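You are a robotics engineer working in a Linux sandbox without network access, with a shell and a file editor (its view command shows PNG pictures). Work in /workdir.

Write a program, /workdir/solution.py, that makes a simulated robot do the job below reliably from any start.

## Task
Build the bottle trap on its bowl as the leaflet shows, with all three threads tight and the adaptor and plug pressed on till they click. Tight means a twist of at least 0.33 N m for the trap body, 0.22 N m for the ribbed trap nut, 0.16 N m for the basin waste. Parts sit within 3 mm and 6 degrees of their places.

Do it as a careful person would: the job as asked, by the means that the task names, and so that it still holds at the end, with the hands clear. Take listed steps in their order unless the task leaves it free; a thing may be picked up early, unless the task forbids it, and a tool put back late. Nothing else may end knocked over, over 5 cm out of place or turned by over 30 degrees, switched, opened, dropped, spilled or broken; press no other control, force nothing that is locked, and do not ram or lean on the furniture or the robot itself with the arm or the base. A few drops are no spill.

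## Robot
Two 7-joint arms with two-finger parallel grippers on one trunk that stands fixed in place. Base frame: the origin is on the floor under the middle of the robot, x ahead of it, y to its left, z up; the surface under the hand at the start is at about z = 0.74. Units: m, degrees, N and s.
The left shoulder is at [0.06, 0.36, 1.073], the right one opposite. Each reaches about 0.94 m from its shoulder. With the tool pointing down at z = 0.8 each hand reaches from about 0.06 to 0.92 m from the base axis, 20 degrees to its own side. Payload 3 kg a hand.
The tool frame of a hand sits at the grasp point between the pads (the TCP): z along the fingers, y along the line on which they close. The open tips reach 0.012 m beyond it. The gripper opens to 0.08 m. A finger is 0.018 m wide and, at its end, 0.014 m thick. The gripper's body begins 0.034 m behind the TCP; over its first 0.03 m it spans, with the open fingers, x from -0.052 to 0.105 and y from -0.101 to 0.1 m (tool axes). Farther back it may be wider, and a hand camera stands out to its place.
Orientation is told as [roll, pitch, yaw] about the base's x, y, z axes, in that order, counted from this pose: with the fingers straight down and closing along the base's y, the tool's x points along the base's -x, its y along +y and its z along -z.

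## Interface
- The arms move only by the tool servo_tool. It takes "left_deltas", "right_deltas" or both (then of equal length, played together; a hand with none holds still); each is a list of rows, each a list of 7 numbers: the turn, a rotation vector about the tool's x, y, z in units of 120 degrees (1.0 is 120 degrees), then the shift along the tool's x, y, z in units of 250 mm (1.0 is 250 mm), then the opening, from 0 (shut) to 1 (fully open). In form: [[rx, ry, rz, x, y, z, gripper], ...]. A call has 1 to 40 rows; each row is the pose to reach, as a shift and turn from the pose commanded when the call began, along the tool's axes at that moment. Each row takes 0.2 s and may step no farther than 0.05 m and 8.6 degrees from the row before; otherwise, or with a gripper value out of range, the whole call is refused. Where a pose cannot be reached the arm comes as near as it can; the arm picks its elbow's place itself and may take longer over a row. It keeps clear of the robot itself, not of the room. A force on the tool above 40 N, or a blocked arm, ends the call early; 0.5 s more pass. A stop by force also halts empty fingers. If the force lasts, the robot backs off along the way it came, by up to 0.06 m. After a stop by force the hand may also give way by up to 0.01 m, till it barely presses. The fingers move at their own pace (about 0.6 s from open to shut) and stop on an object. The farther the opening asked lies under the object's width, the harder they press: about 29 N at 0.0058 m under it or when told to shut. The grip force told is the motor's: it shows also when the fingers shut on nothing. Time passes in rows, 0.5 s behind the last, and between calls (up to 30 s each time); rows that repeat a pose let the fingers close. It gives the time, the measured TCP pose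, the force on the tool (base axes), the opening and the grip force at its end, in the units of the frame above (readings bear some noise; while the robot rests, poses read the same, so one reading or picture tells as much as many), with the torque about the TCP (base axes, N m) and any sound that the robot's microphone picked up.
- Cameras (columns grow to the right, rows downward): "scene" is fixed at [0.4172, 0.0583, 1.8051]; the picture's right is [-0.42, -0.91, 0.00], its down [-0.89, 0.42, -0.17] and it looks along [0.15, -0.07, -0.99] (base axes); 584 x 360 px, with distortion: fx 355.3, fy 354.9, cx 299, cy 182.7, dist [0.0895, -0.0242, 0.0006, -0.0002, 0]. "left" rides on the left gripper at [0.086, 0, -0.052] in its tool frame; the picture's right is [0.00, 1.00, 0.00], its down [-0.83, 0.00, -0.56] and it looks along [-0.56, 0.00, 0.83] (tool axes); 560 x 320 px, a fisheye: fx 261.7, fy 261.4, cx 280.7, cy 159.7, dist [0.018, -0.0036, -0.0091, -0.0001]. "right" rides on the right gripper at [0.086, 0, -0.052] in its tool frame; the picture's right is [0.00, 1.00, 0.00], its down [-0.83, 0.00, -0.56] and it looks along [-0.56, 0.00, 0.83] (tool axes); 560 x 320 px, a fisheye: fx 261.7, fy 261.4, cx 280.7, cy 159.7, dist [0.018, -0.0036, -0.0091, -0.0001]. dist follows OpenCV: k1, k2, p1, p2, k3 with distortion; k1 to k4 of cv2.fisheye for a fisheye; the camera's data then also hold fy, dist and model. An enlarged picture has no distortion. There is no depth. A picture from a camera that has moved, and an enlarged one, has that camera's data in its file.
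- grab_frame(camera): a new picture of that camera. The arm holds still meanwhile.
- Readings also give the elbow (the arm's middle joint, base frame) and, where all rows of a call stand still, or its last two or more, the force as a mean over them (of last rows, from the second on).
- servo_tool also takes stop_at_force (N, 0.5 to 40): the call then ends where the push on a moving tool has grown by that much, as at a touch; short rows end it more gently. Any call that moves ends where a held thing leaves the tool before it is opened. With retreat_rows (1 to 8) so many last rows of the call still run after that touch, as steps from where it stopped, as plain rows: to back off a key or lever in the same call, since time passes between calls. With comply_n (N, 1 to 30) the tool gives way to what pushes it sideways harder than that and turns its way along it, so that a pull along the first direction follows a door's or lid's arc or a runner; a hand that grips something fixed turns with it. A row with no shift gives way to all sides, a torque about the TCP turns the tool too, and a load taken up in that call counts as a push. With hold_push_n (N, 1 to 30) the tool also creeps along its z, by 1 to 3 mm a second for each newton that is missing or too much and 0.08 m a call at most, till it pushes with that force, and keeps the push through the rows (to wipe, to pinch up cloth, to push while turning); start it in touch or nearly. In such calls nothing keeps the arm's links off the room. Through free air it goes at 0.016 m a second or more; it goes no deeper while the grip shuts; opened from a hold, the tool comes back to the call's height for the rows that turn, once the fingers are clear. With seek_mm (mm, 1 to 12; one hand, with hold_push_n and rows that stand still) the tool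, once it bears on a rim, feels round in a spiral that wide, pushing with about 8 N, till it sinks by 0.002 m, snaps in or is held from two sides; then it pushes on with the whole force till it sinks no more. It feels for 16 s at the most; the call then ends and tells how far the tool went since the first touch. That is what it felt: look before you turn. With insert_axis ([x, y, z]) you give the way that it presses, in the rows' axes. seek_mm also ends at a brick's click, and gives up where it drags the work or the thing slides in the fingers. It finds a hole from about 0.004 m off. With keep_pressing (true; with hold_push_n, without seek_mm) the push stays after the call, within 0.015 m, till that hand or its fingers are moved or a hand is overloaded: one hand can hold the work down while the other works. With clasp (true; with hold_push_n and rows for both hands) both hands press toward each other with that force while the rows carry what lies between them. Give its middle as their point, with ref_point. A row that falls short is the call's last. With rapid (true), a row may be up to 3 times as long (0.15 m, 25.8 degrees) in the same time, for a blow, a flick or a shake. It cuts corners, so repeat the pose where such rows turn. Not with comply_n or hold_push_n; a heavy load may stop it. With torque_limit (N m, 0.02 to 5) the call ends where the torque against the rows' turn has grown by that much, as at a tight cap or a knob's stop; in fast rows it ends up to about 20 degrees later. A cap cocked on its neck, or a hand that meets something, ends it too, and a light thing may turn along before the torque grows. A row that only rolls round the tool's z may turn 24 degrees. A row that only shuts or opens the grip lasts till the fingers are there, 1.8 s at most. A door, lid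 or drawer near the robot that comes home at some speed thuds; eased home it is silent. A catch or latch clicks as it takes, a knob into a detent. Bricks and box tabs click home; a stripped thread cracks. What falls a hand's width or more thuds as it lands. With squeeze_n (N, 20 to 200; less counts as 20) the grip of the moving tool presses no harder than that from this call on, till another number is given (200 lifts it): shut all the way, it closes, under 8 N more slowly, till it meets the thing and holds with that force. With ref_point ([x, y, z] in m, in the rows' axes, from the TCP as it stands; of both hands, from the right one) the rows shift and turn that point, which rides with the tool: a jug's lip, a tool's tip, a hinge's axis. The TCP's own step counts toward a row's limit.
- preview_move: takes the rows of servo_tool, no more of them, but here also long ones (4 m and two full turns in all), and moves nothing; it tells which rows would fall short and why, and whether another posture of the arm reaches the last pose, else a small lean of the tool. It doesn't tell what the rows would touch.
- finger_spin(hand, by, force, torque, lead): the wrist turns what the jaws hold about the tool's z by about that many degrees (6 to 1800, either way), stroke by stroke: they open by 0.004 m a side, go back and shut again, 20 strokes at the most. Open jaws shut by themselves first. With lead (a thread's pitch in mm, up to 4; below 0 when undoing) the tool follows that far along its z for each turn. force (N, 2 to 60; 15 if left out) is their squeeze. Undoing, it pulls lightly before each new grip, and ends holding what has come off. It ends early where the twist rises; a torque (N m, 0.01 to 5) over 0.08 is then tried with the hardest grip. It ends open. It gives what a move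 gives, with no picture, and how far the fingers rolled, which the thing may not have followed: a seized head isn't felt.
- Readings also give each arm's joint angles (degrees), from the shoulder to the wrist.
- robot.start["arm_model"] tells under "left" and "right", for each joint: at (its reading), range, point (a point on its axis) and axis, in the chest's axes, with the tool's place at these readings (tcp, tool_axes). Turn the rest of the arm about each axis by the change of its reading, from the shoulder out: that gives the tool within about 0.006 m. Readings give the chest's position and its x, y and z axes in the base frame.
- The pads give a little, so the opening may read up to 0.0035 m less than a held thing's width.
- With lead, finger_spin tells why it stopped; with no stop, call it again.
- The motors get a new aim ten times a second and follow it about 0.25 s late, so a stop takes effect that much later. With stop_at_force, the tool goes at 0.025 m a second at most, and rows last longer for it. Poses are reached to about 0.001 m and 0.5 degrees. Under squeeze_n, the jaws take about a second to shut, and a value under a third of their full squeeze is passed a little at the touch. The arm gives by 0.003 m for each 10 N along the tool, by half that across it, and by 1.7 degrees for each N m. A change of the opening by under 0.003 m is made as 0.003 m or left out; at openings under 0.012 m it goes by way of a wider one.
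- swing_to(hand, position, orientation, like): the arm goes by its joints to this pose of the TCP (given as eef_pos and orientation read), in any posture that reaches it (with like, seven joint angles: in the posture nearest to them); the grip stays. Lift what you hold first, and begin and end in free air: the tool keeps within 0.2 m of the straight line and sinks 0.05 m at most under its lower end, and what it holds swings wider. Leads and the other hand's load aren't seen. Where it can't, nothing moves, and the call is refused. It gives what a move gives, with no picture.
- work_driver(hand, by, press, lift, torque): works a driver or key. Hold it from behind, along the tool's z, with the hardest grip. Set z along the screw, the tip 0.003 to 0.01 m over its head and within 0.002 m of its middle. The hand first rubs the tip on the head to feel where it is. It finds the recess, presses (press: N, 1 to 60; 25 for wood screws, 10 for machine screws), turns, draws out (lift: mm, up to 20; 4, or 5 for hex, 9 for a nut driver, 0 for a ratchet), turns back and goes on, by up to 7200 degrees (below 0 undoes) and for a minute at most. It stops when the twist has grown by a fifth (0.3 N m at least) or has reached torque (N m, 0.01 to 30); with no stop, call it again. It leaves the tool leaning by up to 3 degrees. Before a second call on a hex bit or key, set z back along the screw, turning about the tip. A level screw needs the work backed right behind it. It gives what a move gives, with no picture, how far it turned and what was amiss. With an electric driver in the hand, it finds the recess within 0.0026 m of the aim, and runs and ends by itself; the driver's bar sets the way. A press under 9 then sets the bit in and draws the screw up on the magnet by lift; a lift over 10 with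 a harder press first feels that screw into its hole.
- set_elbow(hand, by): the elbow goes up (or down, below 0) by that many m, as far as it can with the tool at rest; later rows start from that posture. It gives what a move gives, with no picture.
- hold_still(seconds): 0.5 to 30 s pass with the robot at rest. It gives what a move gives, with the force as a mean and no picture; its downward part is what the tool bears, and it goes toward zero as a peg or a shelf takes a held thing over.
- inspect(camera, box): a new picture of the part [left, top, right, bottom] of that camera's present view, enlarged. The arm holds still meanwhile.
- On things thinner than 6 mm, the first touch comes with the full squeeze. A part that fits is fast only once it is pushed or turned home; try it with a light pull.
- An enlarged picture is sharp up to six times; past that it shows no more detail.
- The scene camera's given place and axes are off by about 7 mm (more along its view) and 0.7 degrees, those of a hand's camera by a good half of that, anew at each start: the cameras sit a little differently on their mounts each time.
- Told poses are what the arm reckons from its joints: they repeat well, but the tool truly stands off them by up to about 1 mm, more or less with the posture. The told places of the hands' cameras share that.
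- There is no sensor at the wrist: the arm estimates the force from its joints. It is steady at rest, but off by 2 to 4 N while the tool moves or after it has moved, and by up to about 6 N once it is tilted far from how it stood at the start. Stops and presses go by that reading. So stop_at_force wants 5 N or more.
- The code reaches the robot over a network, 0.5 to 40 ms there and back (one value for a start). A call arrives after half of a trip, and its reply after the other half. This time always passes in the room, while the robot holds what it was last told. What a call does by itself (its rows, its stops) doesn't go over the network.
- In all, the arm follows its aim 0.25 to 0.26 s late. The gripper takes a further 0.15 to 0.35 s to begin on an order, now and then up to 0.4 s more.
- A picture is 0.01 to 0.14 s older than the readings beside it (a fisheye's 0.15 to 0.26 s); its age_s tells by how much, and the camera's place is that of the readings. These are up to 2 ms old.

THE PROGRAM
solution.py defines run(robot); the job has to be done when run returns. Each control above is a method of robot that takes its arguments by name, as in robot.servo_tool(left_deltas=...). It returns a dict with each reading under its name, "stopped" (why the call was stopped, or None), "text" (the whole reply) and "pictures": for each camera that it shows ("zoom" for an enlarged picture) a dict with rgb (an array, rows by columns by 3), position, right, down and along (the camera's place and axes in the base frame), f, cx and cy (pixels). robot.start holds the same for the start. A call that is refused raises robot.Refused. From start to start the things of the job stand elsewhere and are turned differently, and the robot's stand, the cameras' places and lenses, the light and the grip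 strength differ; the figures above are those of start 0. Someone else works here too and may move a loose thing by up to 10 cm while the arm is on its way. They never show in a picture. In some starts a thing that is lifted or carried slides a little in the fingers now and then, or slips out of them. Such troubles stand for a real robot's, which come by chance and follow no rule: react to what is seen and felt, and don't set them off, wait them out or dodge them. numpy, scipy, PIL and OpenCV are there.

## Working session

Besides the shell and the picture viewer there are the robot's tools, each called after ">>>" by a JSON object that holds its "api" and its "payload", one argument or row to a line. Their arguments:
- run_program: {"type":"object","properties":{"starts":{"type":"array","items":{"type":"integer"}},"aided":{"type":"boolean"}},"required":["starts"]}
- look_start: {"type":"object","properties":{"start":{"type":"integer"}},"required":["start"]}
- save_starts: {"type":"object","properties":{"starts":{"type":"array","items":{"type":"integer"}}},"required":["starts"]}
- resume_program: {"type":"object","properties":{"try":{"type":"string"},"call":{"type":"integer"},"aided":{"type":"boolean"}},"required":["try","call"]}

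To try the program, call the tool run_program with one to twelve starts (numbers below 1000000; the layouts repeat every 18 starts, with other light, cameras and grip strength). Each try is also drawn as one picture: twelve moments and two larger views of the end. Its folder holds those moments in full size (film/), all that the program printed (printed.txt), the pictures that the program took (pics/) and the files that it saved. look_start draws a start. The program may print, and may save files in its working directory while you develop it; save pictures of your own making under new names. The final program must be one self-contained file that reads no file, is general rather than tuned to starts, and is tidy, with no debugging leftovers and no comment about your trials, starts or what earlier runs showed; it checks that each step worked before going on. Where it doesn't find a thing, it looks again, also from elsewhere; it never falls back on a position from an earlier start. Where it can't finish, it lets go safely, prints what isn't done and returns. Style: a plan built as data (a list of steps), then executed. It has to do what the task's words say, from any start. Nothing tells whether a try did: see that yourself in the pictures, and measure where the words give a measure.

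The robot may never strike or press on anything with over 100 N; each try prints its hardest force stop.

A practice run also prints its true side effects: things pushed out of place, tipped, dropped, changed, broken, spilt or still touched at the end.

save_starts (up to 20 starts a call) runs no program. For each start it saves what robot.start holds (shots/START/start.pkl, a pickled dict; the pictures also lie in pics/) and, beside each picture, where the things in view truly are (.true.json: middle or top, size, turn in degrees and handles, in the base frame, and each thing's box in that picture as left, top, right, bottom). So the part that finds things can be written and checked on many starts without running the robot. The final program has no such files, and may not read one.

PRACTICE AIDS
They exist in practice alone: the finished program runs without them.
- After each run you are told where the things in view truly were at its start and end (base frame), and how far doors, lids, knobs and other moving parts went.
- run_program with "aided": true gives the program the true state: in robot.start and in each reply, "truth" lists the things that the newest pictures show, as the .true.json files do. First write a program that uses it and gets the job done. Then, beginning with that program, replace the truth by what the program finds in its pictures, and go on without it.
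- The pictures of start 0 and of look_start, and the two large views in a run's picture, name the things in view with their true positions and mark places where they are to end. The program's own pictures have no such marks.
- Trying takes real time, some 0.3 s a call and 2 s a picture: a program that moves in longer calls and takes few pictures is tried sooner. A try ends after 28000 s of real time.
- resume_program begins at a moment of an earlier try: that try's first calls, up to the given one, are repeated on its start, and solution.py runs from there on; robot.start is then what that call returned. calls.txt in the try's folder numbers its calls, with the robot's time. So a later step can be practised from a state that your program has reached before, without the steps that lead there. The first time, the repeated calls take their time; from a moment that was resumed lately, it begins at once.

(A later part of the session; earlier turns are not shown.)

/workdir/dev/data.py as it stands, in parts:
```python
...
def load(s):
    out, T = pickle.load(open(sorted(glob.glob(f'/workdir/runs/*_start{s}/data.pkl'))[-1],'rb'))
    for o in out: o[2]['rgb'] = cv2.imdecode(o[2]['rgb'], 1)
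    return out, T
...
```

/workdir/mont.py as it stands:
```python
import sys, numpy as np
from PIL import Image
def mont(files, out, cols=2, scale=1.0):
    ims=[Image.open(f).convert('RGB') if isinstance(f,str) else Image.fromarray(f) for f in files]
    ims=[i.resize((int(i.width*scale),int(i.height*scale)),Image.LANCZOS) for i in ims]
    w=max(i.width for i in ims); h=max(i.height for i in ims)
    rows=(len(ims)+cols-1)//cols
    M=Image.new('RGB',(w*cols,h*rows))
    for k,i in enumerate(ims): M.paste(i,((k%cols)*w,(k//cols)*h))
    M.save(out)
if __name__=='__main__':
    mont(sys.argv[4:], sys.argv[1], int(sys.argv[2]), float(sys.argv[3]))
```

```bash
cd /workdir && sed -n 251,480p src/f_job.py; cat dev/tail.py; cat dev/cfg.json; cat dev/lg.sh dev/lm.sh dev/replay.py
```

```text
            if arm.pose[2, 3] - goal[2, 3] < (9 if grip.pinch else 2.5) * MM:
                return
        arm.rise(0.05)
        raise Mishap(f"the fingers met something on their way to the {PARTS[name].title}")

    def clasp(self, arm, name, grip):
        """Shut the fingers on a part and check their width."""
        arm.set_jaws(0, 20 if PARTS[name].wall else 200)
        low, high = (1.5, 8) if grip.pinch else (2 * grip.band[0] - 5, 2 * grip.band[0] + 3)
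        if not low * MM < arm.width < high * MM:
            arm.set_jaws(grip.opening)
            raise Mishap(f"the fingers missed the {PARTS[name].title}")

    def pick(self, name, seat):
        """Take a part so that it can go to its seat; gives the arm, or None where there is no such grip."""
        bench = self.bench
        for _ in range(4):
            if name not in bench.poses:
                self.search(name)
            choice = self.choose(name, seat)
            if choice is None:
                return None
            arm, grip = choice
            self.travel(arm, raised(grip.on(bench.poses[name]), HOVER))
            arm.set_jaws(0.066 if grip.pinch else grip.opening)
            if not self.look_again(arm, name):
                continue
            if name == "seal" and bench.on_peg(name):
                self.lever(arm, name, grip)
                if not self.look_again(arm, name) or bench.on_peg(name):
                    continue
            pose = bench.poses[name]
            try:
                self.straddle(arm, name, grip)
                self.clasp(arm, name, grip)
            finally:
                bench.lose(name, pose)
            arm.load = Load(name, grip.held() if grip.pinch else inverse(arm.pose) @ pose, arm.width)
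            arm.rise(0.03)
            return arm
        raise Mishap(f"the {PARTS[name].title} is not where it seemed to be")

    def close_in(self, arm, name, pose, grip):
        """Take hold of a part from the side; gives the part's pose."""
        self.travel(arm, grip.on(pose) @ shift(0, 0, -HOVER))
        arm.set_jaws(grip.opening)
        shape = PARTS[name].shape
        seen = self.recognise(name, [pose], arm.look(apply(pose, shape.middle), shape.radius + 0.015), 6 * MM)
        pose = pose if seen is None else seen
        arm.engaged = True
        arm.move(grip.on(pose) @ shift(0, 0, -0.045))
        arm.feel(grip.on(pose), 8)
        if not near(arm.pose, grip.on(pose), 4 * MM, 4):
            raise Mishap(f"the {arm.side} hand could not get round the {PARTS[name].title}")
        self.clasp(arm, name, grip)
        return pose

    def back_off(self, arm):
        """Let go and draw back along the fingers."""
        arm.set_jaws(max(arm.opening, arm.width + 0.02))
        arm.move(arm.aim @ shift(0, 0, -HOVER), 0.015)
        arm.engaged = False

    def hand_over(self, giver):
        """Pass a part that is held by its foot to the other hand, which takes it by its top."""
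        taker, load, meetings = self.other(giver), giver.load, []
        for ahead, swivel, roll, side in lattice([0.45, 0.55], [-20, 0, 20], range(0, 360, 45), [1, -1]):
            pose = shift(ahead, 0, 1.06) @ turn("z", swivel - 90 * giver.sign) @ turn("y", 90) @ turn("z", roll)
            offer = pose @ inverse(load.pose)
            meetings.append((pose, offer, Grip(PARTS[load.name].top, side * np.cross(offer[:3, 1], pose[:3, 2]))))
        aside = np.array([0, HOVER * giver.sign, 0])
        costs = (self.rate(giver, [offer for _, offer, _ in meetings], WIDEST, approach=aside)
                 + self.rate(taker, [grip.on(pose) for pose, _, grip in meetings], WIDEST, approach=-aside))
        pose, offer, grip = meetings[costs.argmin()]
        self.travel(giver, offer)
        self.look_in_hand(giver, giver.look(pose[:3, 3], 0.06))
        giver.engaged = True
        try:
            pose = self.close_in(taker, load.name, giver.pose @ load.pose, grip)
        finally:
            giver.engaged = False
        self.back_off(giver)
        taker.load, taker.engaged = Load(load.name, inverse(taker.pose) @ pose, taker.width), False
        return taker

    def fetch(self, name, seat):
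        """Get a part into a hand that can bring it to its seat; gives that arm."""
        arm = next((arm for arm in self.arms if arm.load), None) or self.pick(name, seat)
        if arm is None and PARTS[name].foot:
            arm = self.pick(name, None)
        if arm is None:
            spot = self.bench.free_spot(apply(self.bench.board, np.array([-0.15, 0, 0])))
            arm = self.pick(name, spot)
            if arm is None:
                raise Mishap(f"there is no way to take the {PARTS[name].title}")
            self.set_down(arm, spot)
            raise Mishap(f"the {PARTS[name].title} had to be brought nearer")
        return self.hand_over(arm) if arm.load.pose[2, 2] > 0.5 else arm

    def look_in_hand(self, arm, picture):
        """Find how the part now sits in the fingers."""
        load, pivot = arm.load, arm.pose @ shift(0, 0, 4 * MM)
        guesses = [pivot @ turn("xy", (roll, pitch)) @ inverse(pivot) @ arm.pose @ load.pose
                   for pitch in (0, -8, 8, -16, 16, -28, 28) for roll in ((0, -10, 10) if load.width < 0.01 else (0,))]
        pose = self.recognise(load.name, guesses, picture, 9 * MM)
        if pose is not None:
            load.pose = inverse(arm.pose) @ pose
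        return pose is not None

    def take_aim(self, arm, seat, onto):
        """Look at the held part and at the one that it goes onto; gives the seat and whether it was seen."""
        bench, held = self.bench, arm.pose @ arm.load.pose
        top = apply(held, UP * PARTS[arm.load.name].shape.height)
        mouth = apply(bench.poses[onto], UP * PARTS[onto].shape.height) if onto else held[:3, 3]
        picture = arm.look((top + mouth) / 2 - 0.005 * UP, length(top - mouth) / 2 + 0.035)
        self.look_in_hand(arm, picture)
        if not onto or not picture.shows(mouth, 0.018):
            return seat, not onto
        pose = self.recognise(onto, [bench.poses[onto]], picture, 4 * MM, (3, 3, 0.5, 0.5, 0.5, 2))
        if pose is not None:
            bench.poses[onto] = pose
        return bench.seat(onto, (seat[2, 3] - bench.board[2, 3]) / MM), pose is not None

    def set_down(self, arm, seat, onto=None, play=4):
        """Lower the held part onto its seat, aiming at the part that it goes onto, and let go."""
        bench, load = self.bench, arm.load
        pinched, title = load.width < 0.01, PARTS[load.name].title
        opening = 0.012 if pinched else load.width + 0.016
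        mouth = bench.top(bench.stack) if onto else seat[2, 3]

        def carrying(foot):
            return aligned(arm.pose @ load.pose, shift(*seat[:2, 3], foot)) @ inverse(load.pose)

        for _ in range(3):
            cost, planned = self.placings(arm, load.pose, seat, opening)
            if np.isinf(cost):
                raise Mishap(f"the {title} can't be set down as it is held")
            self.travel(arm, raised(planned, mouth + 0.04 - (planned @ load.pose)[2, 3]))
            seat, aimed = self.take_aim(arm, seat, onto)
            if apart(carrying(mouth), planned)[1] < 8:
                break
        arm.move(carrying(mouth + 0.01), 0.015)
        if not aimed:
            seat, _ = self.take_aim(arm, seat, onto)
            arm.move(carrying(mouth + 0.008))
        goal, highest = carrying(seat[2, 3] - 3 * MM), mouth + 8 * MM if pinched else seat[2, 3] + play * MM
        for _ in range(2):
            arm.feel(goal, 5 if pinched else 6)
            if (arm.pose @ load.pose)[2, 3] < highest:
                break
        else:
            arm.rise(0.03)
            raise Mishap(f"the {title} caught on its way down")
        bench.poses[load.name] = aligned(arm.pose @ load.pose, seat)
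        arm.set_jaws(opening)
        arm.rise(max(0.03, mouth + 0.03 - arm.aim[2, 3]))

    def examine(self, arm, name):
        """Bring a mounted part's pose up to date; gives how high its foot is above the bowl's, in mm."""
        bench, shape = self.bench, PARTS[name].shape
        known = aligned(bench.poses[name], shift(*bench.poses[name][:3, 3]))
        guesses = [raised(known, rise * MM) @ turn("z", yaw) for rise in (0, -4, -8, -12, 4, 8, 14, 20, 28)
                   for yaw in range(0, 360, 360 if shape.round else 10)]
        point = apply(known, UP * max(shape.height - 0.02, 0))
        for yaws in (range(-180, 180, 30), (50, 80), (-50, -80)):
            if not self.face(arm, point, 0.17, yaws):
                continue
            pose = self.recognise(name, guesses, arm.look(point, 0.04 + shape.radius / 2), 4 * MM)
            if pose is not None:
                bench.poses[name] = pose
                return (pose[2, 3] - bench.board[2, 3]) / MM
        bench.stack.remove(name)
        bench.lose(name, known)
        raise Mishap(f"the {PARTS[name].title} is not on the trap")

    def stand_over(self, name, band, arms):
        """Bring the handiest arm over a mounted part; gives the arm and its grip."""
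        pose = self.bench.poses[name]
        headings = HEADINGS if PARTS[name].shape.round or band[1] > 60 else [pose[:3, 1], -pose[:3, 1]]
        grips = [Grip(band, across) for across in headings]
        costs = np.array([self.rate(arm, [grip.on(pose) for grip in grips], grips[0].opening, self.bench.stack) for arm in arms])
        if np.isinf(costs.min()):
            raise Mishap(f"no hand can get over the {PARTS[name].title}")
        which, how = np.unravel_index(costs.argmin(), costs.shape)
        self.travel(arms[which], raised(grips[how].on(pose), HOVER))
        return arms[which], grips[how]

    def steady(self, name, band):
        """Hold a mounted part from the side, camera down, with the arm that the work from above needs less."""
        pose = self.bench.poses[name]
        grips = [Grip(band, across, -95) for across in HEADINGS]
        above = [raised(Grip(band, across).on(pose), 0.07) for across in HEADINGS]
        costs = np.array([self.rate(arm, [grip.on(pose) for grip in grips], WIDEST, self.bench.stack, approach=0 * UP)
                          + self.rate(arm, [grip.on(pose) @ shift(0, 0, -HOVER) for grip in grips], WIDEST)
                          + [4 * (1 + arm.sign * grip.on(pose)[1, 2]) for grip in grips]
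                          + self.rate(self.other(arm), above, WIDEST).min() for arm in self.arms])
        if np.isinf(costs.min()):
            raise Mishap(f"no hand can hold the {PARTS[name].title}")
        which, how = np.unravel_index(costs.argmin(), costs.shape)
        self.close_in(self.arms[which], name, pose, grips[how])

    def tighten(self, arm, torque):
        """With the fingers round a thread, turn it on by small steps till it bears that torque."""
        slack, turned = arm.mean_twist(), 0
        while turned < 24:
            arm.follow([arm.aim @ turn("z", 1.2)] * 2)
            turned += 1.2
            if abs(arm.twist - slack) > 0.6 * torque and abs(arm.mean_twist() - slack) > torque:
                return True
        return False

    def recover(self, mishap):
        """Get both hands clear after a mishap."""
        if isinstance(mishap, Drop):
            self.bench.lose(mishap.name, mishap.pose)
        for arm in self.arms:
            if arm.engaged:
                self.back_off(arm)

    def finish(self):
        """Put down whatever is still held and take the hands away."""
        for arm in self.arms:
            with suppress(Mishap):
                if arm.load:
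                    self.set_down(arm, self.bench.free_spot(arm.pose[:3, 3]))
            with suppress(Mishap):
                self.park(arm)
# ---------------------------------------------------------------- development only
import json, pickle, time, traceback
np.set_printoptions(suppress=True, linewidth=200, precision=1)
CFG = json.load(open('/workdir/dev/cfg.json'))
TRUE = dict(bowl='trap bowl', seal='bowl seal', dip='dip tube', body='trap body', pipe='inlet pipe', cone='cone seal', slip='slip ring', nut='ribbed trap nut', adaptor='waste adaptor', waste='basin waste', plug='click plug')
DEV = dict(calls=0, truth={}, clock=0, t0=time.time(), pics=0, shots=[])
LOG = None
def log(*a):
    global LOG
    LOG = LOG or open('log.txt', 'w'); print(f"[{DEV['calls']} {DEV['clock']:.0f}s]", *a, file=LOG, flush=True)
def versus(name, pose):
    t = DEV['truth'].get(TRUE[name])
    if t is None: return f"at {apply(pose, PARTS[name].shape.middle) * 1e3} tilt {tilt(pose):.0f}"
    mid = apply(pose, PARTS[name].shape.middle + [0.014 * (name == 'body'), 0, 0])
    return f"err {(mid - t['centre']) * 1e3} tilt {tilt(pose):.0f}/{t['tilt']} true {np.array(t['centre']) * 1e3} yaw {t['yaw']} ft {t['foot_top_z']}"
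_call = Arm.call
def call(self, control, **k):
    DEV['calls'] += 1
    try: r = _call(self, control, **k)
    except Mishap as m:
        DEV['calls'] -= 1; log('REFUSED', m); raise
    DEV['clock'] = r.get('clock', DEV['clock'])
    for t in r.get('truth', []): DEV['truth'][t['name']] = t
    x = ' | '.join(l for l in r['text'].split('\n') if not l.startswith(('left_', 'right_', 'clock', 'chest', 'left joints', 'right joints')))
    x = x.replace("the force on the tool changed by as much as was asked; the commanded pose now lies on the row's line, as far along as the tool got", 'TOUCH')
    s = self.side
    if control not in ('inspect', 'grab_frame'):
        log(f"  . {s[0]} {control[:5]}{len(k.get(s + '_deltas', []))} {self.pose[:3, 3] * 1e3} {np.array(r[s + '_orientation'])} w{self.width * 1e3:.1f} F{np.array(r[s + '_contact_force'])} Tz{self.twist:.2f} q7 {np.degrees(self.joints[6]):.0f} {x[:260]}")
    if control in ('inspect', 'grab_frame') and CFG.get('keep'):
        d = dict(list(r['pictures'].values())[0]); d['rgb'] = cv2.imencode('.png', d['rgb'])[1]
        DEV['shots'].append((DEV['calls'], s, d, self.camera.error.copy(), r.get('truth')))
    return r
Arm.call = call
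_match = match
def match(shape, guesses, picture, covers, reach, doubt):
    share, pose = _match(shape, guesses, picture, covers, reach, doubt)
    name = next(n for n, p in PARTS.items() if p.shape is shape)
    DEV['pics'] += 1; tag = f"ov{DEV['pics']:03d}_{name}"
    log(f"{tag} share {share:.2f} moved {(pose - guesses[0])[:3, 3] * 1e3} {versus(name, pose)}")
    im = np.ascontiguousarray(picture.rgb[..., ::-1]); pts, _, _, hit = picture.pairs(shape, pose, covers, 0.5 * MM)
    for u, h in zip(picture.pixels(pts), hit): cv2.circle(im, tuple(np.round(u * 8).astype(int).tolist()), 9, (0, 255, 0) if h else (255, 0, 255), -1, cv2.LINE_AA, 3)
    cv2.putText(im, f"{tag} {share:.2f}", (5, 22), 0, 0.7, (0, 255, 255), 2); cv2.imwrite(tag + '.jpg', im)
    if CFG.get('keep'):
        names = {id(p.shape): n for n, p in PARTS.items()}
        DEV['shots'].append((DEV['calls'], 'match', tag, picture.told, picture.camera.error.copy(), guesses, [(names.get(id(c)) or round(c.solids[0].low[1] * 2e3), p) for c, p in covers], reach, doubt, share, pose, DEV['truth'].get(TRUE[name])))
    return share, pose
_hunt = hunt
def hunt(part, stances, *a):
    t = time.process_time(); found = _hunt(part, stances, *a); share, pose = (found + [(0, None)])[0]; name = next(n for n, p in PARTS.items() if p is part)
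    log(f"hunt {name} x{len(stances)} {share:.2f} {time.process_time() - t:.0f}s", '' if pose is None else versus(name, pose), [round(f[0], 2) for f in found[1:3]])
    return found
_cal = Scout.calibrate
def cal(self, arm):
    _cal(self, arm); log('calibrated', arm.side, arm.camera.error * [1e3, 1e3, 1e3, 57.3, 57.3, 57.3], versus('bowl', self.bench.board), 'leaflet', self.bench.leaflet[:3, 3] * 1e3, (DEV['truth'].get('bottle trap leaflet') or {}).get('centre'))
Scout.calibrate = cal
_choose = Fitter.choose
def choose(self, name, seat):
    c = _choose(self, name, seat); log('choose', name, c and (c[0].side, c[1].lean, c[1].pinch, c[1].across.round(2).tolist())); return c
Fitter.choose = choose
class Stop(Exception): pass
def wrap(cls):
    do = cls.do
    def run_step(self, fitter):
        k = PLAN.index(self)
        if DEV.pop('restore', None):
            fitter.bench.__dict__.update(STATE['bench'])
            for arm, (error, aim, opening) in zip(fitter.arms, STATE['arms']): arm.camera.error, arm.aim, arm.opening = error, aim, opening
        if str(self) == CFG.get('stop'): raise Stop
        number = k + DEV.get('first', 0)
        log(f"=== {number} {self} (try {fitter.setbacks}) real {time.time() - DEV['t0']:.0f}s cpu {time.process_time():.0f}s")
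        if not fitter.setbacks:
            start = fitter.arms[0].robot.start
            pickle.dump(dict(step=number, calls=DEV['calls'], truth=DEV['truth'], bench=fitter.bench.__dict__, arms=[(a.camera.error, a.aim, a.opening) for a in fitter.arms],
                             start=dict(arm_model=start['arm_model'], pictures={s: {**start['pictures'][s], 'rgb': np.broadcast_to(np.uint8(0), (320, 560, 1))} for s in ('left', 'right')})), open(f'state{number}.pkl', 'wb'))
        try: do(self, fitter)
        except Mishap as m:
            log('MISHAP', m); DEV['mishaps'] = DEV.get('mishaps', 0) + 1
            if DEV['mishaps'] >= CFG.get('mishaps', 99): print('MISHAP', self, m); raise Stop
            raise
        if self.name: log('done:', versus(self.name, fitter.bench.poses[self.name]))
    cls.do = run_step
for cls in (Survey, Clear, Put, Screw, Press): wrap(cls)
_run = run
def run(robot):
    global STATE
    if CFG.get('resume'):
        STATE = pickle.load(open('/workdir/runs/' + CFG['resume'], 'rb')); del PLAN[:STATE['step']]
        robot.start.update(STATE['start']); DEV.update(restore=True, first=STATE['step'], calls=STATE['calls'], truth=STATE['truth'])
    for t in robot.start.get('truth', []): DEV['truth'][t['name']] = t
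    try: _run(robot)
    except Stop: print('stopped early')
    except Exception: log(traceback.format_exc()); print(traceback.format_exc()[-900:])
    log(f"END real {time.time() - DEV['t0']:.0f}s cpu {time.process_time():.0f}s")
    if CFG.get('keep'): pickle.dump(DEV['shots'], open('shots.pkl', 'wb'))
{"mishaps":4,"keep":1}
#!/bin/bash
# lg.sh run [from-step] [width]: log without moves
awk -v s="${2:-0}" '/=== /{on=($4>=s)} on' /workdir/runs/$1/log.txt | grep -v '  \. ' | grep -v '_bowl share.*XX' | sed 's/ true \[.*//' | cut -c1-${3:-170}
#!/bin/bash
# lm.sh run from-call to-call [width]: log with moves
awk -v a=$2 -v b=$3 '{n=substr($1,2)+0} n>=a && n<=b' /workdir/runs/$1/log.txt | sed 's/ true \[.*ft/ ft/; s/stopped in row//; s/ Tz[-0-9.]* q7 [-0-9]*//; s/([a-z]* hand)://; s/  */ /g; s/servo/s/' | cut -c1-${4:-140}
import sys, glob, json, pickle, time
for f in sorted(glob.glob('/workdir/src/[a-z]_*.py')): exec(compile(open(f).read(), f, 'exec'))
sys.path[:0]=['/workdir']; from mont import mont
np.set_printoptions(suppress=True, linewidth=200, precision=1)
def shots(run):
    S=pickle.load(open(f'/workdir/runs/{run}/shots.pkl','rb')); return [s for s in S if s[1]!='match'], [s for s in S if s[1]=='match']
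def picture(s, error=None):
    d=dict(s[2]); d['rgb']=cv2.imdecode(d['rgb'],1); return Picture(d, Camera(s[3].copy() if error is None else error))
def records(run, pick=lambda tag: True):
    P,M=shots(run)
    for _,_,tag,told,error,guesses,covers,reach,doubt,share,pose,t in M:
        if not pick(tag): continue
        s=[s for s in P if np.allclose(s[2]['position'],told[:3,3],atol=1e-6) and np.allclose(s[2]['along'],told[:3,2],atol=1e-6)][-1]
        yield tag, tag.split('_')[1], picture(s,error), guesses, [(PARTS[c].shape if isinstance(c,str) else fingers(c),p) for c,p in covers], reach, doubt, share, pose, t
def err(name,pose,t): return (apply(pose, PARTS[name].shape.middle+[.014*(name=='body'),0,0])-t['centre'])*1e3 if t else None
def draw(pic, shape, pose, covers=(), text='', edges=False):
    im=pic.rgb.copy()
    if edges: im[pic.distance.min(0)==0]=(0,255,255)
    pts,_,_,hit=pic.pairs(shape,pose,covers,.5*MM)
    for u,h in zip(pic.pixels(pts),hit): cv2.circle(im,tuple(np.round(u*8).astype(int).tolist()),9,(0,255,0) if h else (255,0,255),-1,cv2.LINE_AA,3)
    cv2.putText(im,text,(5,22),0,.7,(255,255,0),2); return im
```

```bash
cd /workdir && ls runs; ls start0 start0/pics view | head -80; cat start0/pics/000_scene.json | head -50; ls shots/0 shots/0/pics
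```

```text
002_start1
003_start0
004_start0
005_start0
006_start0
007_start0
008_start0
009_start0
010_start18
011_start36
012_start54
013_start0
014_start0
014_start18
014_start36
014_start54
015_start0
015_start18
016_start0
017_start0
018_start0
019_start0
020_start0
021_start0
022_start0
023_start0
024_start0
025_start109
025_start111
025_start112
025_start115
025_start116
025_start121
026_start0
027_start0
028_start0
028_start4
029_start3
029_start8
start0:
pics

start0/pics:
000_left.json
000_left.png
000_right.json
000_right.png
000_scene.json
000_scene.png

view:
a.png
b.png
c.png
{"position": [0.4172, 0.0583, 1.8051], "right": [-0.4236, -0.9059, 0.0], "down": [-0.8932, 0.4177, -0.1667], "along": [0.151, -0.0706, -0.986], "f": 355.3, "cx": 299.0, "cy": 182.7, "fy": 354.9, "dist": [0.0895, -0.0242, 0.0006, -0.0002, 0], "model": "radial", "age_s": 0.02}shots/0:
pics
start.pkl

shots/0/pics:
000_left.json
000_left.png
000_left.true.json
000_right.json
000_right.png
000_right.true.json
000_scene.json
000_scene.png
000_scene.true.json
```

```bash
cd /workdir && dev/lg.sh 029_start8 4 190
```

```text
[94 201s] === 4 put the trap body onto the dip tube (try 0) real 250s cpu 25s
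[94 201s] choose body ('right', 60, 0, [-0.71, 0.71, 0.0])
[97 211s] ov038_body share 0.74 moved [0.4 0.7 0.2] err [ 0.5  0.5 -0.6] tilt 92/92
[103 226s] ov039_body share 0.64 moved [ 0.6  1.6 -1.3] err [0.1 1.4 0.3] tilt 1/1
[103 226s] ov040_dip share 0.66 moved [0.  0.8 5. ] err [-0.2  2.7  4.5] tilt 1/0
[109 239s] ov041_body share 0.66 moved [-0.1 -1.3 -0.5] err [ 0.4  0.8 -0.6] tilt 0/0
[109 239s] done: err [ 0.4  0.8 -0.6] tilt 0/0
[109 239s] === 5 screw the trap body tight (try 0) real 312s cpu 28s
[112 247s] ov042_body share 0.68 moved [-0.2  0.8  0. ] err [ 0.2  1.6 -0.6] tilt 0/0
[119 342s] ov043_body share 0.78 moved [ 0.2 -0.3 -6.2] err [-0.2  0.7 -0.7] tilt 0/0
[135 365s] done: err [-0.2  1.7 -0.7] tilt 0/0
[135 365s] === 6 put the inlet pipe onto the trap body (try 0) real 589s cpu 30s
[135 365s] choose pipe ('right', 0, 0, [0.0, 1.0, 0.0])
[138 370s] ov044_pipe share 0.88 moved [ 3.6  4.1 -0.5] err [ 0.1  1.5 -0.9] tilt 0/0
[144 381s] ov045_pipe share 0.65 moved [-0.3  0.2  0.1] err [ 0.3  0.7 -0.2] tilt 0/0
[144 381s] ov046_body share 0.45 moved [-0.4  0.1 -0. ] err [-0.5  1.8 -0.7] tilt 0/0
[146 383s] ov047_pipe share 0.72 moved [-0.  -0.3  0.5] err [-0.4  1.4  0.7] tilt 0/0
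[146 383s] ov048_body share 0.54 moved [-0.5 -0.2 -0.7] err [-0.4  1.6 -1.3] tilt 1/0
[152 395s] ov049_pipe share 0.78 moved [ 0.5  0.1 -0.4] err [ 0.7  1.1 -0.8] tilt 0/0
[152 395s] done: err [ 0.7  1.1 -0.8] tilt 0/0
[152 395s] === 7 put the cone seal onto the inlet pipe (try 0) real 641s cpu 34s
[152 395s] choose cone ('right', 0, 16.6, [0.26, 0.97, 0.0])
[155 400s] ov050_cone share 0.97 moved [-2.2  0.2  0.1] err [0.  1.  0.1] tilt 0/0
[162 414s] ov051_cone share 0.79 moved [-0.7 -0.1 -6.3] err [-1.   1.1 -0. ] tilt 1/1
[162 414s] ov052_pipe share 0.70 moved [-0.3 -0.3 -0. ] err [ 0.4  0.7 -0.8] tilt 0/0
[168 421s] ov053_cone share 0.95 moved [-0.7  0.9 -0.3] err [-0.   1.3 -0.2] tilt 3/0
[168 421s] done: err [-0.   1.3 -0.2] tilt 3/0
[168 421s] === 8 put the slip ring onto the inlet pipe (try 0) real 694s cpu 36s
[168 421s] choose slip ('right', -15, 0, [-0.26, 0.97, 0.0])
[171 427s] ov054_slip share 0.96 moved [-1.3  0.5 -0.3] err [-0.4  1.2 -1. ] tilt 1/0
[177 439s] ov055_slip share 0.64 moved [-1.6 -1.   2. ] err [-1.5  1.   0.6] tilt 4/4
[177 439s] ov056_pipe share 0.67 moved [-0.2  0.5  0. ] err [ 0.2  1.3 -0.8] tilt 0/0
[181 445s] MISHAP the slip ring caught on its way down
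[181 445s] === 8 put the slip ring onto the inlet pipe (try 1) real 737s cpu 38s
[183 447s] ov057_slip share 0.64 moved [16.8  7.2 -3.1] err [15.3  7.1 -2.9] tilt 17/22
[183 447s] ov058_pipe share 0.61 moved [-0.  -0.7 -0. ] err [ 0.2  0.6 -0.9] tilt 0/0
[185 452s] ov059_slip share 0.66 moved [-3.  20.2 -0.2] err [-9.3 36.5  1.5] tilt 0/5
[185 452s] ov060_pipe share 0.76 moved [-0.7  0.8  0.1] err [-0.5  1.5 -0.8] tilt 0/0
[191 463s] ov061_slip share 0.85 moved [ 1.1 -0.3 -4. ] err [-24.1  94.2 120.3] tilt 2/180
[191 463s] done: err [-24.1  94.2 120.3] tilt 2/180
[191 463s] === 9 put the trap nut onto the inlet pipe (try 0) real 771s cpu 39s
[191 463s] choose nut ('right', 45, 0, [0.87, -0.5, 0.0])
[195 475s] ov062_nut share 0.97 moved [-2.9 -0.7 -0.1] err [-0.6  0.3 -0.7] tilt 1/0
[201 486s] ov063_nut share 0.69 moved [-2.3 -3.   2.6] err [-0.7  0.   1. ] tilt 17/1
[201 486s] ov064_pipe share 0.79 moved [-0.7 -1.7 -1. ] err [-1.2  0.1 -1.8] tilt 0/0
[203 489s] ov065_nut share 0.68 moved [-0.   0.4 -1.3] err [ 0.2 -0.5 -0.2] tilt 0/17
[203 489s] ov066_pipe share 0.74 moved [ 1.2 -0.3  0.1] err [-0.2 -0.1 -1.8] tilt 0/0
[207 496s] MISHAP the trap nut caught on its way down
[207 496s] === 9 put the trap nut onto the inlet pipe (try 1) real 829s cpu 41s
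[209 499s] ov067_nut share 0.76 moved [-1.   3.3 -0.8] err [-0.   1.3 -1.4] tilt 12/18
[209 499s] ov068_pipe share 0.77 moved [ 0.7 -0.3  0.1] err [-0.7 -0.2 -1.7] tilt 1/0
[211 501s] ov069_nut share 0.71 moved [ 0.7 -1.5  0.4] err [-0.  -0.1 -1.3] tilt 7/7
[211 501s] ov070_pipe share 0.86 moved [ 0.1  0.4 -1. ] err [-0.6  0.1 -2.7] tilt 1/0
[215 509s] MISHAP the trap nut caught on its way down
[215 509s] === 9 put the trap nut onto the inlet pipe (try 2) real 861s cpu 42s
[217 511s] ov071_nut share 0.73 moved [-0.5  0.6 -0.9] err [-0.5  0.5 -2.3] tilt 1/10
[217 511s] ov072_pipe share 0.70 moved [-0.4 -0.9 -0.1] err [-1.  -0.8 -2.7] tilt 1/2
[224 535s] ov073_nut share 0.64 moved [1.3 0.9 1.4] err [1.  1.  0.8] tilt 4/0
[224 535s] done: err [1.  1.  0.8] tilt 4/0
[224 535s] === 10 screw the trap nut tight (try 0) real 906s cpu 43s
[227 540s] ov074_nut share 0.66 moved [ 0.3 -0.2 -0.2] err [1.2 0.7 0.6] tilt 4/0
[234 618s] ov075_nut share 0.71 moved [-2.   0.6 -7.1] err [ 0.2  1.1 -0.5] tilt 4/0
[249 639s] done: err [ 0.2  1.1 -0.5] tilt 4/0
[249 639s] === 11 put the adaptor onto the inlet pipe (try 0) real 1162s cpu 45s
[249 639s] choose adaptor ('right', 0, 0, [-0.26, 0.97, 0.0])
[251 643s] ov076_adaptor share 0.73 moved [-2.1  0.2 -0.2] err [ 0.5  1.1 -0.7] tilt 1/0
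[257 656s] ov077_adaptor share 0.52 moved [-1.8 -0.3  1.1] err [-0.8  1.2  0.3] tilt 1/0
[257 656s] ov078_pipe share 0.59 moved [0.3 0.9 2.6] err [ 0.3  0.1 -0.1] tilt 1/0
[263 665s] ov079_adaptor share 0.78 moved [ 0.3  0.3 -1.2] err [ 0.1  0.7 -0.6] tilt 2/1
[263 665s] done: err [ 0.1  0.7 -0.6] tilt 2/1
[263 665s] === 12 press the adaptor on till it clicks (try 0) real 1214s cpu 47s
[266 668s] ov080_adaptor share 0.78 moved [-0.3  0.1  0.2] err [-0.3  0.8 -0.4] tilt 2/1
[270 680s] MISHAP the right arm fell short
[270 680s] END real 1253s cpu 48s
```

```bash
cd /workdir && cat shots/0/pics/000_scene.true.json | python3 -c "
import json,sys
d=json.load(sys.stdin)
print(type(d))
for t in (d if isinstance(d,list) else d.get('things',d)): print(t)
"; ls runs/003_start0 runs/003_start0/pics runs/004_start0/pics runs/002_start1/pics| head -80
```

```text
<class 'dict'>
{'name': 'bowl seal', 'centre': [0.573, 0.25, 0.763], 'size': [0.055, 0.055, 0.004], 'yaw': -90.0, 'tilt': 0, 'foot_top_z': [0.761, 0.765], 'box': [201, 220, 221, 239]}
{'name': 'dip tube', 'centre': [0.592, -0.042, 0.776], 'size': [0.046, 0.046, 0.048], 'yaw': -77.0, 'tilt': 0, 'foot_top_z': [0.752, 0.8], 'box': [291, 171, 307, 187]}
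{'name': 'inlet pipe', 'centre': [0.672, 0.113, 0.796], 'size': [0.03, 0.032, 0.088], 'yaw': -77.0, 'tilt': 0, 'foot_top_z': [0.752, 0.84], 'box': [230, 168, 246, 185]}
{'name': 'cone seal', 'centre': [0.573, -0.15, 0.763], 'size': [0.039, 0.039, 0.005], 'yaw': -90.0, 'tilt': 0, 'foot_top_z': [0.761, 0.766]}
{'name': 'slip ring', 'centre': [0.743, 0.15, 0.763], 'size': [0.039, 0.039, 0.004], 'yaw': -90.0, 'tilt': 0, 'foot_top_z': [0.761, 0.765], 'box': [213, 157, 226, 170]}
{'name': 'trap body', 'centre': [0.637, -0.354, 0.778], 'size': [0.084, 0.056, 0.076], 'yaw': -26.0, 'tilt': 92, 'foot_top_z': [0.742, 0.813], 'box': [377, 106, 400, 125]}
{'name': 'ribbed trap nut', 'centre': [0.769, -0.125, 0.762], 'size': [0.048, 0.048, 0.02], 'yaw': -84.0, 'tilt': 0, 'foot_top_z': [0.752, 0.772], 'box': [290, 109, 306, 126]}
{'name': 'waste adaptor', 'centre': [0.654, -0.247, 0.77], 'size': [0.048, 0.048, 0.036], 'yaw': 133.0, 'tilt': 0, 'foot_top_z': [0.752, 0.788], 'box': [342, 123, 355, 139]}
{'name': 'basin waste', 'centre': [0.753, 0.272, 0.776], 'size': [0.057, 0.057, 0.048], 'yaw': -96.0, 'tilt': 0, 'foot_top_z': [0.752, 0.8], 'box': [165, 165, 187, 185]}
{'name': 'click plug', 'centre': [0.551, 0.383, 0.769], 'size': [0.052, 0.052, 0.034], 'yaw': 106.0, 'tilt': 0, 'foot_top_z': [0.752, 0.786], 'box': [162, 248, 178, 268]}
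{'name': 'trap bowl', 'centre': [0.683, 0.0, 0.778], 'size': [0.053, 0.053, 0.052], 'yaw': -90.0, 'tilt': 0, 'foot_top_z': [0.752, 0.804], 'box': [264, 148, 282, 168]}
{'name': 'bottle trap board', 'centre': [0.648, 0.0, 0.759], 'size': [0.86, 0.296, 0.039], 'yaw': -90.0, 'tilt': 0, 'foot_top_z': [0.74, 0.779], 'box': [122, 69, 422, 282]}
runs/002_start1/pics:
000_left.json
000_left.png
000_right.json
000_right.png
000_scene.json
000_scene.png

runs/003_start0:
calls.txt
film
film.png
pics
printed.txt
solution.py

runs/003_start0/pics:
000_left.json
000_left.png
000_right.json
000_right.png
000_scene.json
000_scene.png
001_zoom.json
001_zoom.png
002_zoom.json
002_zoom.png
003_zoom.json
003_zoom.png
004_zoom.json
004_zoom.png
005_zoom.json
005_zoom.png
006_zoom.json
006_zoom.png
007_zoom.json
007_zoom.png
008_zoom.json
008_zoom.png
009_zoom.json
009_zoom.png

runs/004_start0/pics:
000_left.json
000_left.png
000_right.json
000_right.png
000_scene.json
000_scene.png
003_zoom.json
003_zoom.png
006_zoom.json
006_zoom.png
008_zoom.json
008_zoom.png
010_zoom.json
010_zoom.png
013_zoom.json
013_zoom.png
015_zoom.json
015_zoom.png
017_zoom.json
017_zoom.png
020_zoom.json
020_zoom.png
022_zoom.json
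022_zoom.png
024_zoom.json
024_zoom.png
027_zoom.json
027_zoom.png
029_zoom.json
029_zoom.png
031_zoom.json
031_zoom.png
034_zoom.json
034_zoom.png
037_zoom.json
037_zoom.png
040_zoom.json
```

View /workdir/start0/pics/000_scene.png

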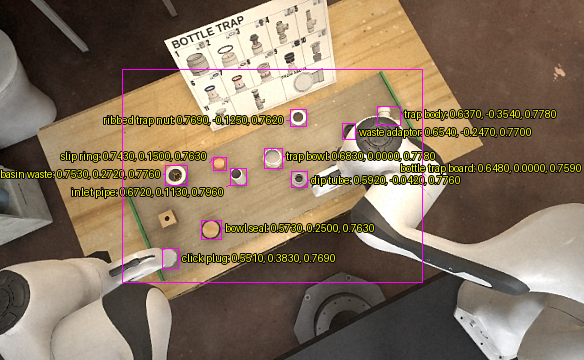

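```bash
cd /workdir && python3 mont.py view/a.png 3 0.6 runs/003_start0/pics/00[1-9]_zoom.png && grep -n "yaw" runs/028_start0/log.txt runs/028_start4/log.txt runs/029_start3/log.txt runs/029_start8/log.txt | grep -E "_body|done" | grep -E "yaw" | sed 's/share.*true//' | head -60
```

```text
runs/028_start0/log.txt:62:[49 114s] ov026_body  [ 637. -354.  778.] yaw -26.0 ft [0.742, 0.813]
runs/028_start0/log.txt:109:[84 175s] done: err [ 0.2 -0.5  0.4] tilt 0/0 true [683.   0. 794.] yaw -77.0 ft [0.792, 0.796]
runs/028_start0/log.txt:129:[100 202s] done: err [ 0.2 -0.9  0. ] tilt 0/0 true [683.   0. 796.] yaw -77.0 ft [0.772, 0.82]
runs/028_start0/log.txt:136:[104 216s] ov041_body  [ 637. -354.  778.] yaw -26.0 ft [0.742, 0.813]
runs/028_start0/log.txt:144:[112 239s] ov042_body  [669.  -5. 900.] yaw -163.0 ft [0.861, 0.938]
runs/028_start0/log.txt:151:[118 251s] ov044_body  [670.  -4. 840.] yaw -163.0 ft [0.802, 0.878]
runs/028_start0/log.txt:152:[118 251s] done: err [-0.2 -0.5 -1.2] tilt 0/0 true [670.  -4. 840.] yaw -163.0 ft [0.802, 0.878]
runs/028_start4/log.txt:67:[54 133s] ov028_body  [ 558. -349.  778.] yaw 77.0 ft [0.742, 0.813]
runs/028_start4/log.txt:106:[84 203s] done: err [ 0.3 -0.2  0.3] tilt 0/0 true [533. -50. 794.] yaw -87.0 ft [0.792, 0.796]
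runs/028_start4/log.txt:146:[117 276s] done: err [ 1.4 -0.1  0.6] tilt 1/0 true [533. -49. 796.] yaw -100.0 ft [0.772, 0.82]
runs/028_start4/log.txt:153:[121 291s] ov042_body  [ 558. -349.  778.] yaw 77.0 ft [0.742, 0.813]
runs/028_start4/log.txt:160:[128 307s] ov043_body  [531. -64. 901.] yaw -106.0 ft [0.862, 0.94]
runs/028_start4/log.txt:169:[134 317s] ov045_body  [530. -63. 903.] yaw -91.0 ft [0.865, 0.941]
runs/029_start3/log.txt:98:[76 189s] done: err [ 0.5 -0.2 -0.8] tilt 0/0 true [534.   0. 794.] yaw -94.0 ft [0.792, 0.796]
runs/029_start3/log.txt:131:[104 261s] done: err [ 0.6  0.  -0.9] tilt 1/0 true [532.   0. 796.] yaw -129.0 ft [0.772, 0.82]
runs/029_start3/log.txt:152:[121 300s] ov041_body  [ 365. -301.  777.] yaw -22.0 ft [0.742, 0.813]
runs/029_start3/log.txt:158:[127 316s] ov042_body  [541. -11. 897.] yaw -45.0 ft [0.858, 0.935]
runs/029_start3/log.txt:160:[129 317s] ov043_body  [542. -11. 868.] yaw -45.0 ft [0.829, 0.906]
runs/029_start3/log.txt:167:[135 330s] ov045_body  [543. -10. 840.] yaw -45.0 ft [0.802, 0.878]
runs/029_start3/log.txt:168:[135 330s] done: err [ 0.9  1.3 -0.6] tilt 0/0 true [543. -10. 840.] yaw -45.0 ft [0.802, 0.878]
runs/029_start3/log.txt:174:[140 349s] ov046_body  [543. -10. 840.] yaw -45.0 ft [0.802, 0.878]
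runs/029_start3/log.txt:182:[148 446s] ov047_body  [525.  11. 834.] yaw 125.0 ft [0.796, 0.872]
runs/029_start3/log.txt:207:[172 482s] done: err [-0.4 -0.5 -1.7] tilt 1/0 true [526.  12. 834.] yaw 120.0 ft [0.795, 0.872]
runs/029_start3/log.txt:220:[182 510s] ov050_body  [526.  12. 834.] yaw 120.0 ft [0.796, 0.872]
runs/029_start3/log.txt:223:[184 512s] ov052_body  [526.  12. 834.] yaw 120.0 ft [0.796, 0.872]
runs/029_start3/log.txt:230:[190 526s] done: err [1.4 0.5 0.1] tilt 0/0 true [533.   0. 864.] yaw 99.0 ft [0.82, 0.908]
runs/029_start3/log.txt:272:[225 614s] done: err [  0.9   0.4 -37.6] tilt 1/14 true [534.   0. 905.] yaw -132.0 ft [0.896, 0.914]
runs/029_start8/log.txt:64:[51 115s] ov027_body  [ 691. -474.  778.] yaw -52.0 ft [0.742, 0.813]
runs/029_start8/log.txt:100:[79 174s] done: err [0.8 1.2 0.2] tilt 2/0 true [ 732. -150.  794.] yaw -86.0 ft [0.792, 0.796]
runs/029_start8/log.txt:119:[94 201s] done: err [-0.2  1.9 -0.5] tilt 1/0 true [ 733. -150.  796.] yaw 166.0 ft [0.772, 0.82]
runs/029_start8/log.txt:125:[97 211s] ov038_body  [ 691. -474.  778.] yaw -52.0 ft [0.742, 0.813]
runs/029_start8/log.txt:131:[103 226s] ov039_body  [ 746. -145.  896.] yaw 14.0 ft [0.858, 0.935]
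runs/029_start8/log.txt:138:[109 239s] ov041_body  [ 746. -146.  840.] yaw 14.0 ft [0.802, 0.878]
runs/029_start8/log.txt:139:[109 239s] done: err [ 0.4  0.8 -0.6] tilt 0/0 true [ 746. -146.  840.] yaw 14.0 ft [0.802, 0.878]
runs/029_start8/log.txt:143:[112 247s] ov042_body  [ 746. -146.  840.] yaw 14.0 ft [0.802, 0.878]
runs/029_start8/log.txt:150:[119 342s] ov043_body  [ 719. -150.  834.] yaw -177.0 ft [0.796, 0.872]
runs/029_start8/log.txt:167:[135 365s] done: err [-0.2  1.7 -0.7] tilt 0/0 true [ 719. -151.  834.] yaw -177.0 ft [0.796, 0.872]
runs/029_start8/log.txt:179:[144 381s] ov046_body  [ 719. -151.  834.] yaw -177.0 ft [0.796, 0.872]
runs/029_start8/log.txt:182:[146 383s] ov048_body  [ 719. -151.  834.] yaw -177.0 ft [0.796, 0.872]
runs/029_start8/log.txt:189:[152 395s] done: err [ 0.7  1.1 -0.8] tilt 0/0 true [ 733. -150.  864.] yaw 98.0 ft [0.82, 0.908]
runs/029_start8/log.txt:209:[168 421s] done: err [-0.   1.3 -0.2] tilt 3/0 true [ 733. -150.  874.] yaw -91.0 ft [0.872, 0.877]
runs/029_start8/log.txt:240:[191 463s] done: err [-24.1  94.2 120.3] tilt 2/180 true [ 758. -243.  754.] yaw 43.0 ft [0.752, 0.756]
runs/029_start8/log.txt:285:[224 535s] done: err [1.  1.  0.8] tilt 4/0 true [ 733. -150.  879.] yaw 161.0 ft [0.869, 0.889]
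runs/029_start8/log.txt:312:[249 639s] done: err [ 0.2  1.1 -0.5] tilt 4/0 true [ 733. -150.  873.] yaw -22.0 ft [0.863, 0.883]
runs/029_start8/log.txt:330:[263 665s] done: err [ 0.1  0.7 -0.6] tilt 2/1 true [ 733. -150.  918.] yaw 73.0 ft [0.899, 0.937]
```

View /workdir/view/a.png

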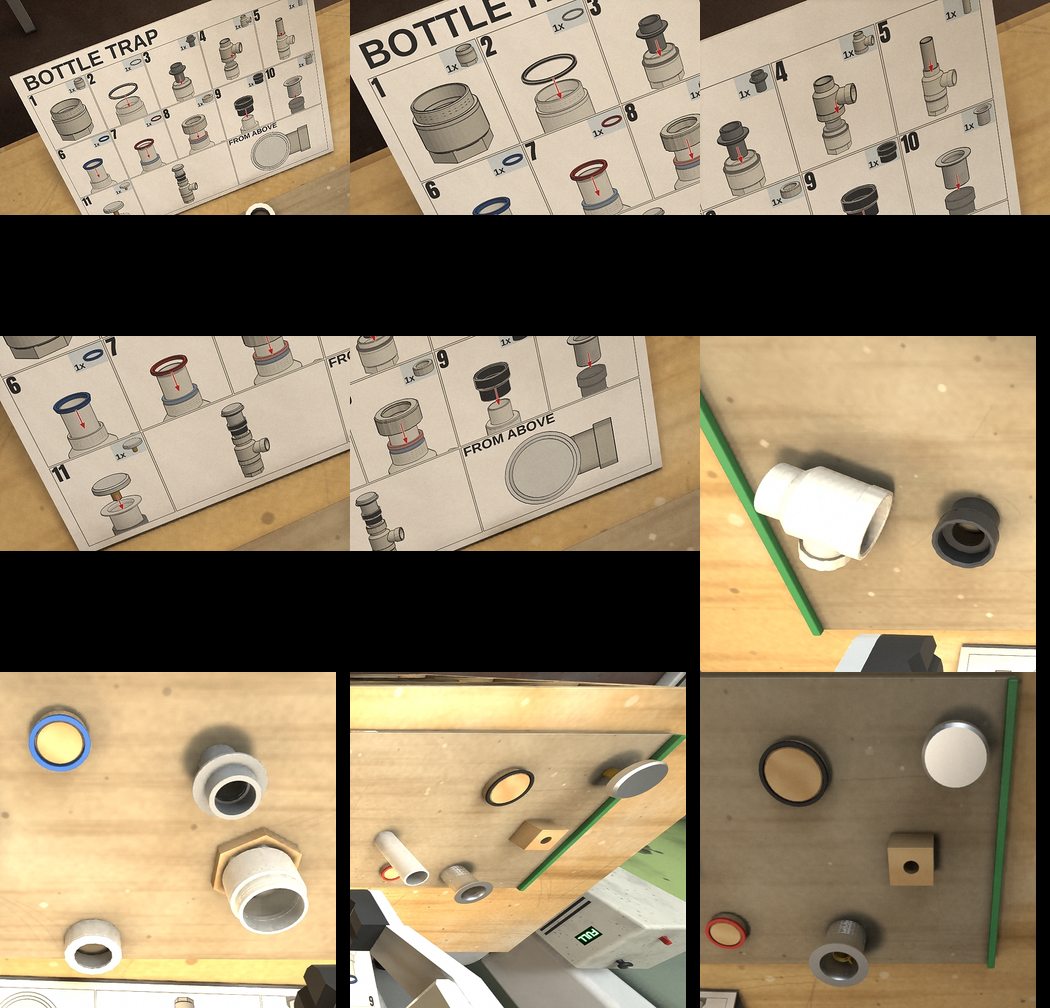

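```bash
cd /workdir && for r in 016 017 018; do echo == $r; grep -n -i -E "body|rolled" runs/${r}_start0/printed.txt | cut -c1-260 | head -30; done
```

```text
== 016
== 017
18:   TRUE trap body [0.638, -0.353, 0.778] yaw -26.0 tilt 91 [0.742, 0.813]
20:   TRUE trap body [0.637, -0.354, 0.929] yaw -26.0 tilt 91 [0.893, 0.964]
22:   TRUE trap body [0.618, -0.172, 0.952] yaw 27.0 tilt 46 [0.901, 1.003]
25:   TRUE trap body [0.618, -0.086, 0.914] yaw 101.0 tilt 1 [0.875, 0.952]
28:   TRUE trap body [0.68, 0.013, 0.883] yaw 101.0 tilt 1 [0.845, 0.922]
== 018
3:   TRUE trap body [0.681, 0.014, 0.84] yaw 101.0 tilt 1 [0.802, 0.879]
6:   TRUE trap body [0.68, 0.014, 0.84] yaw 101.0 tilt 0 [0.802, 0.878]
11:spin r [0.6818 0.0008 0.8758] [0.2, 0.0, -0.1] w0.0605 g0.0 F[ 3.4  0.  -0.8] T[0.04, 0.37, -0.06] t81.1 fingers rolled: 180.0 | strokes: 3
13:   TRUE trap body [0.686, -0.014, 0.839] yaw -80.0 tilt 0 [0.801, 0.877]
15:spin r [ 0.6823 -0.0001  0.8713] [0.2, -0.2, -51.5] w0.0603 g0.1 F[ 2.  -1.  -0.5] T[0.22, 0.32, -0.05] t145.9 fingers rolled: 770.0 | strokes: 7 | stopped: the twist at the wrist rose to the torque asked for
17:   TRUE trap body [0.683, -0.014, 0.834] yaw -88.0 tilt 0 [0.796, 0.872]
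```

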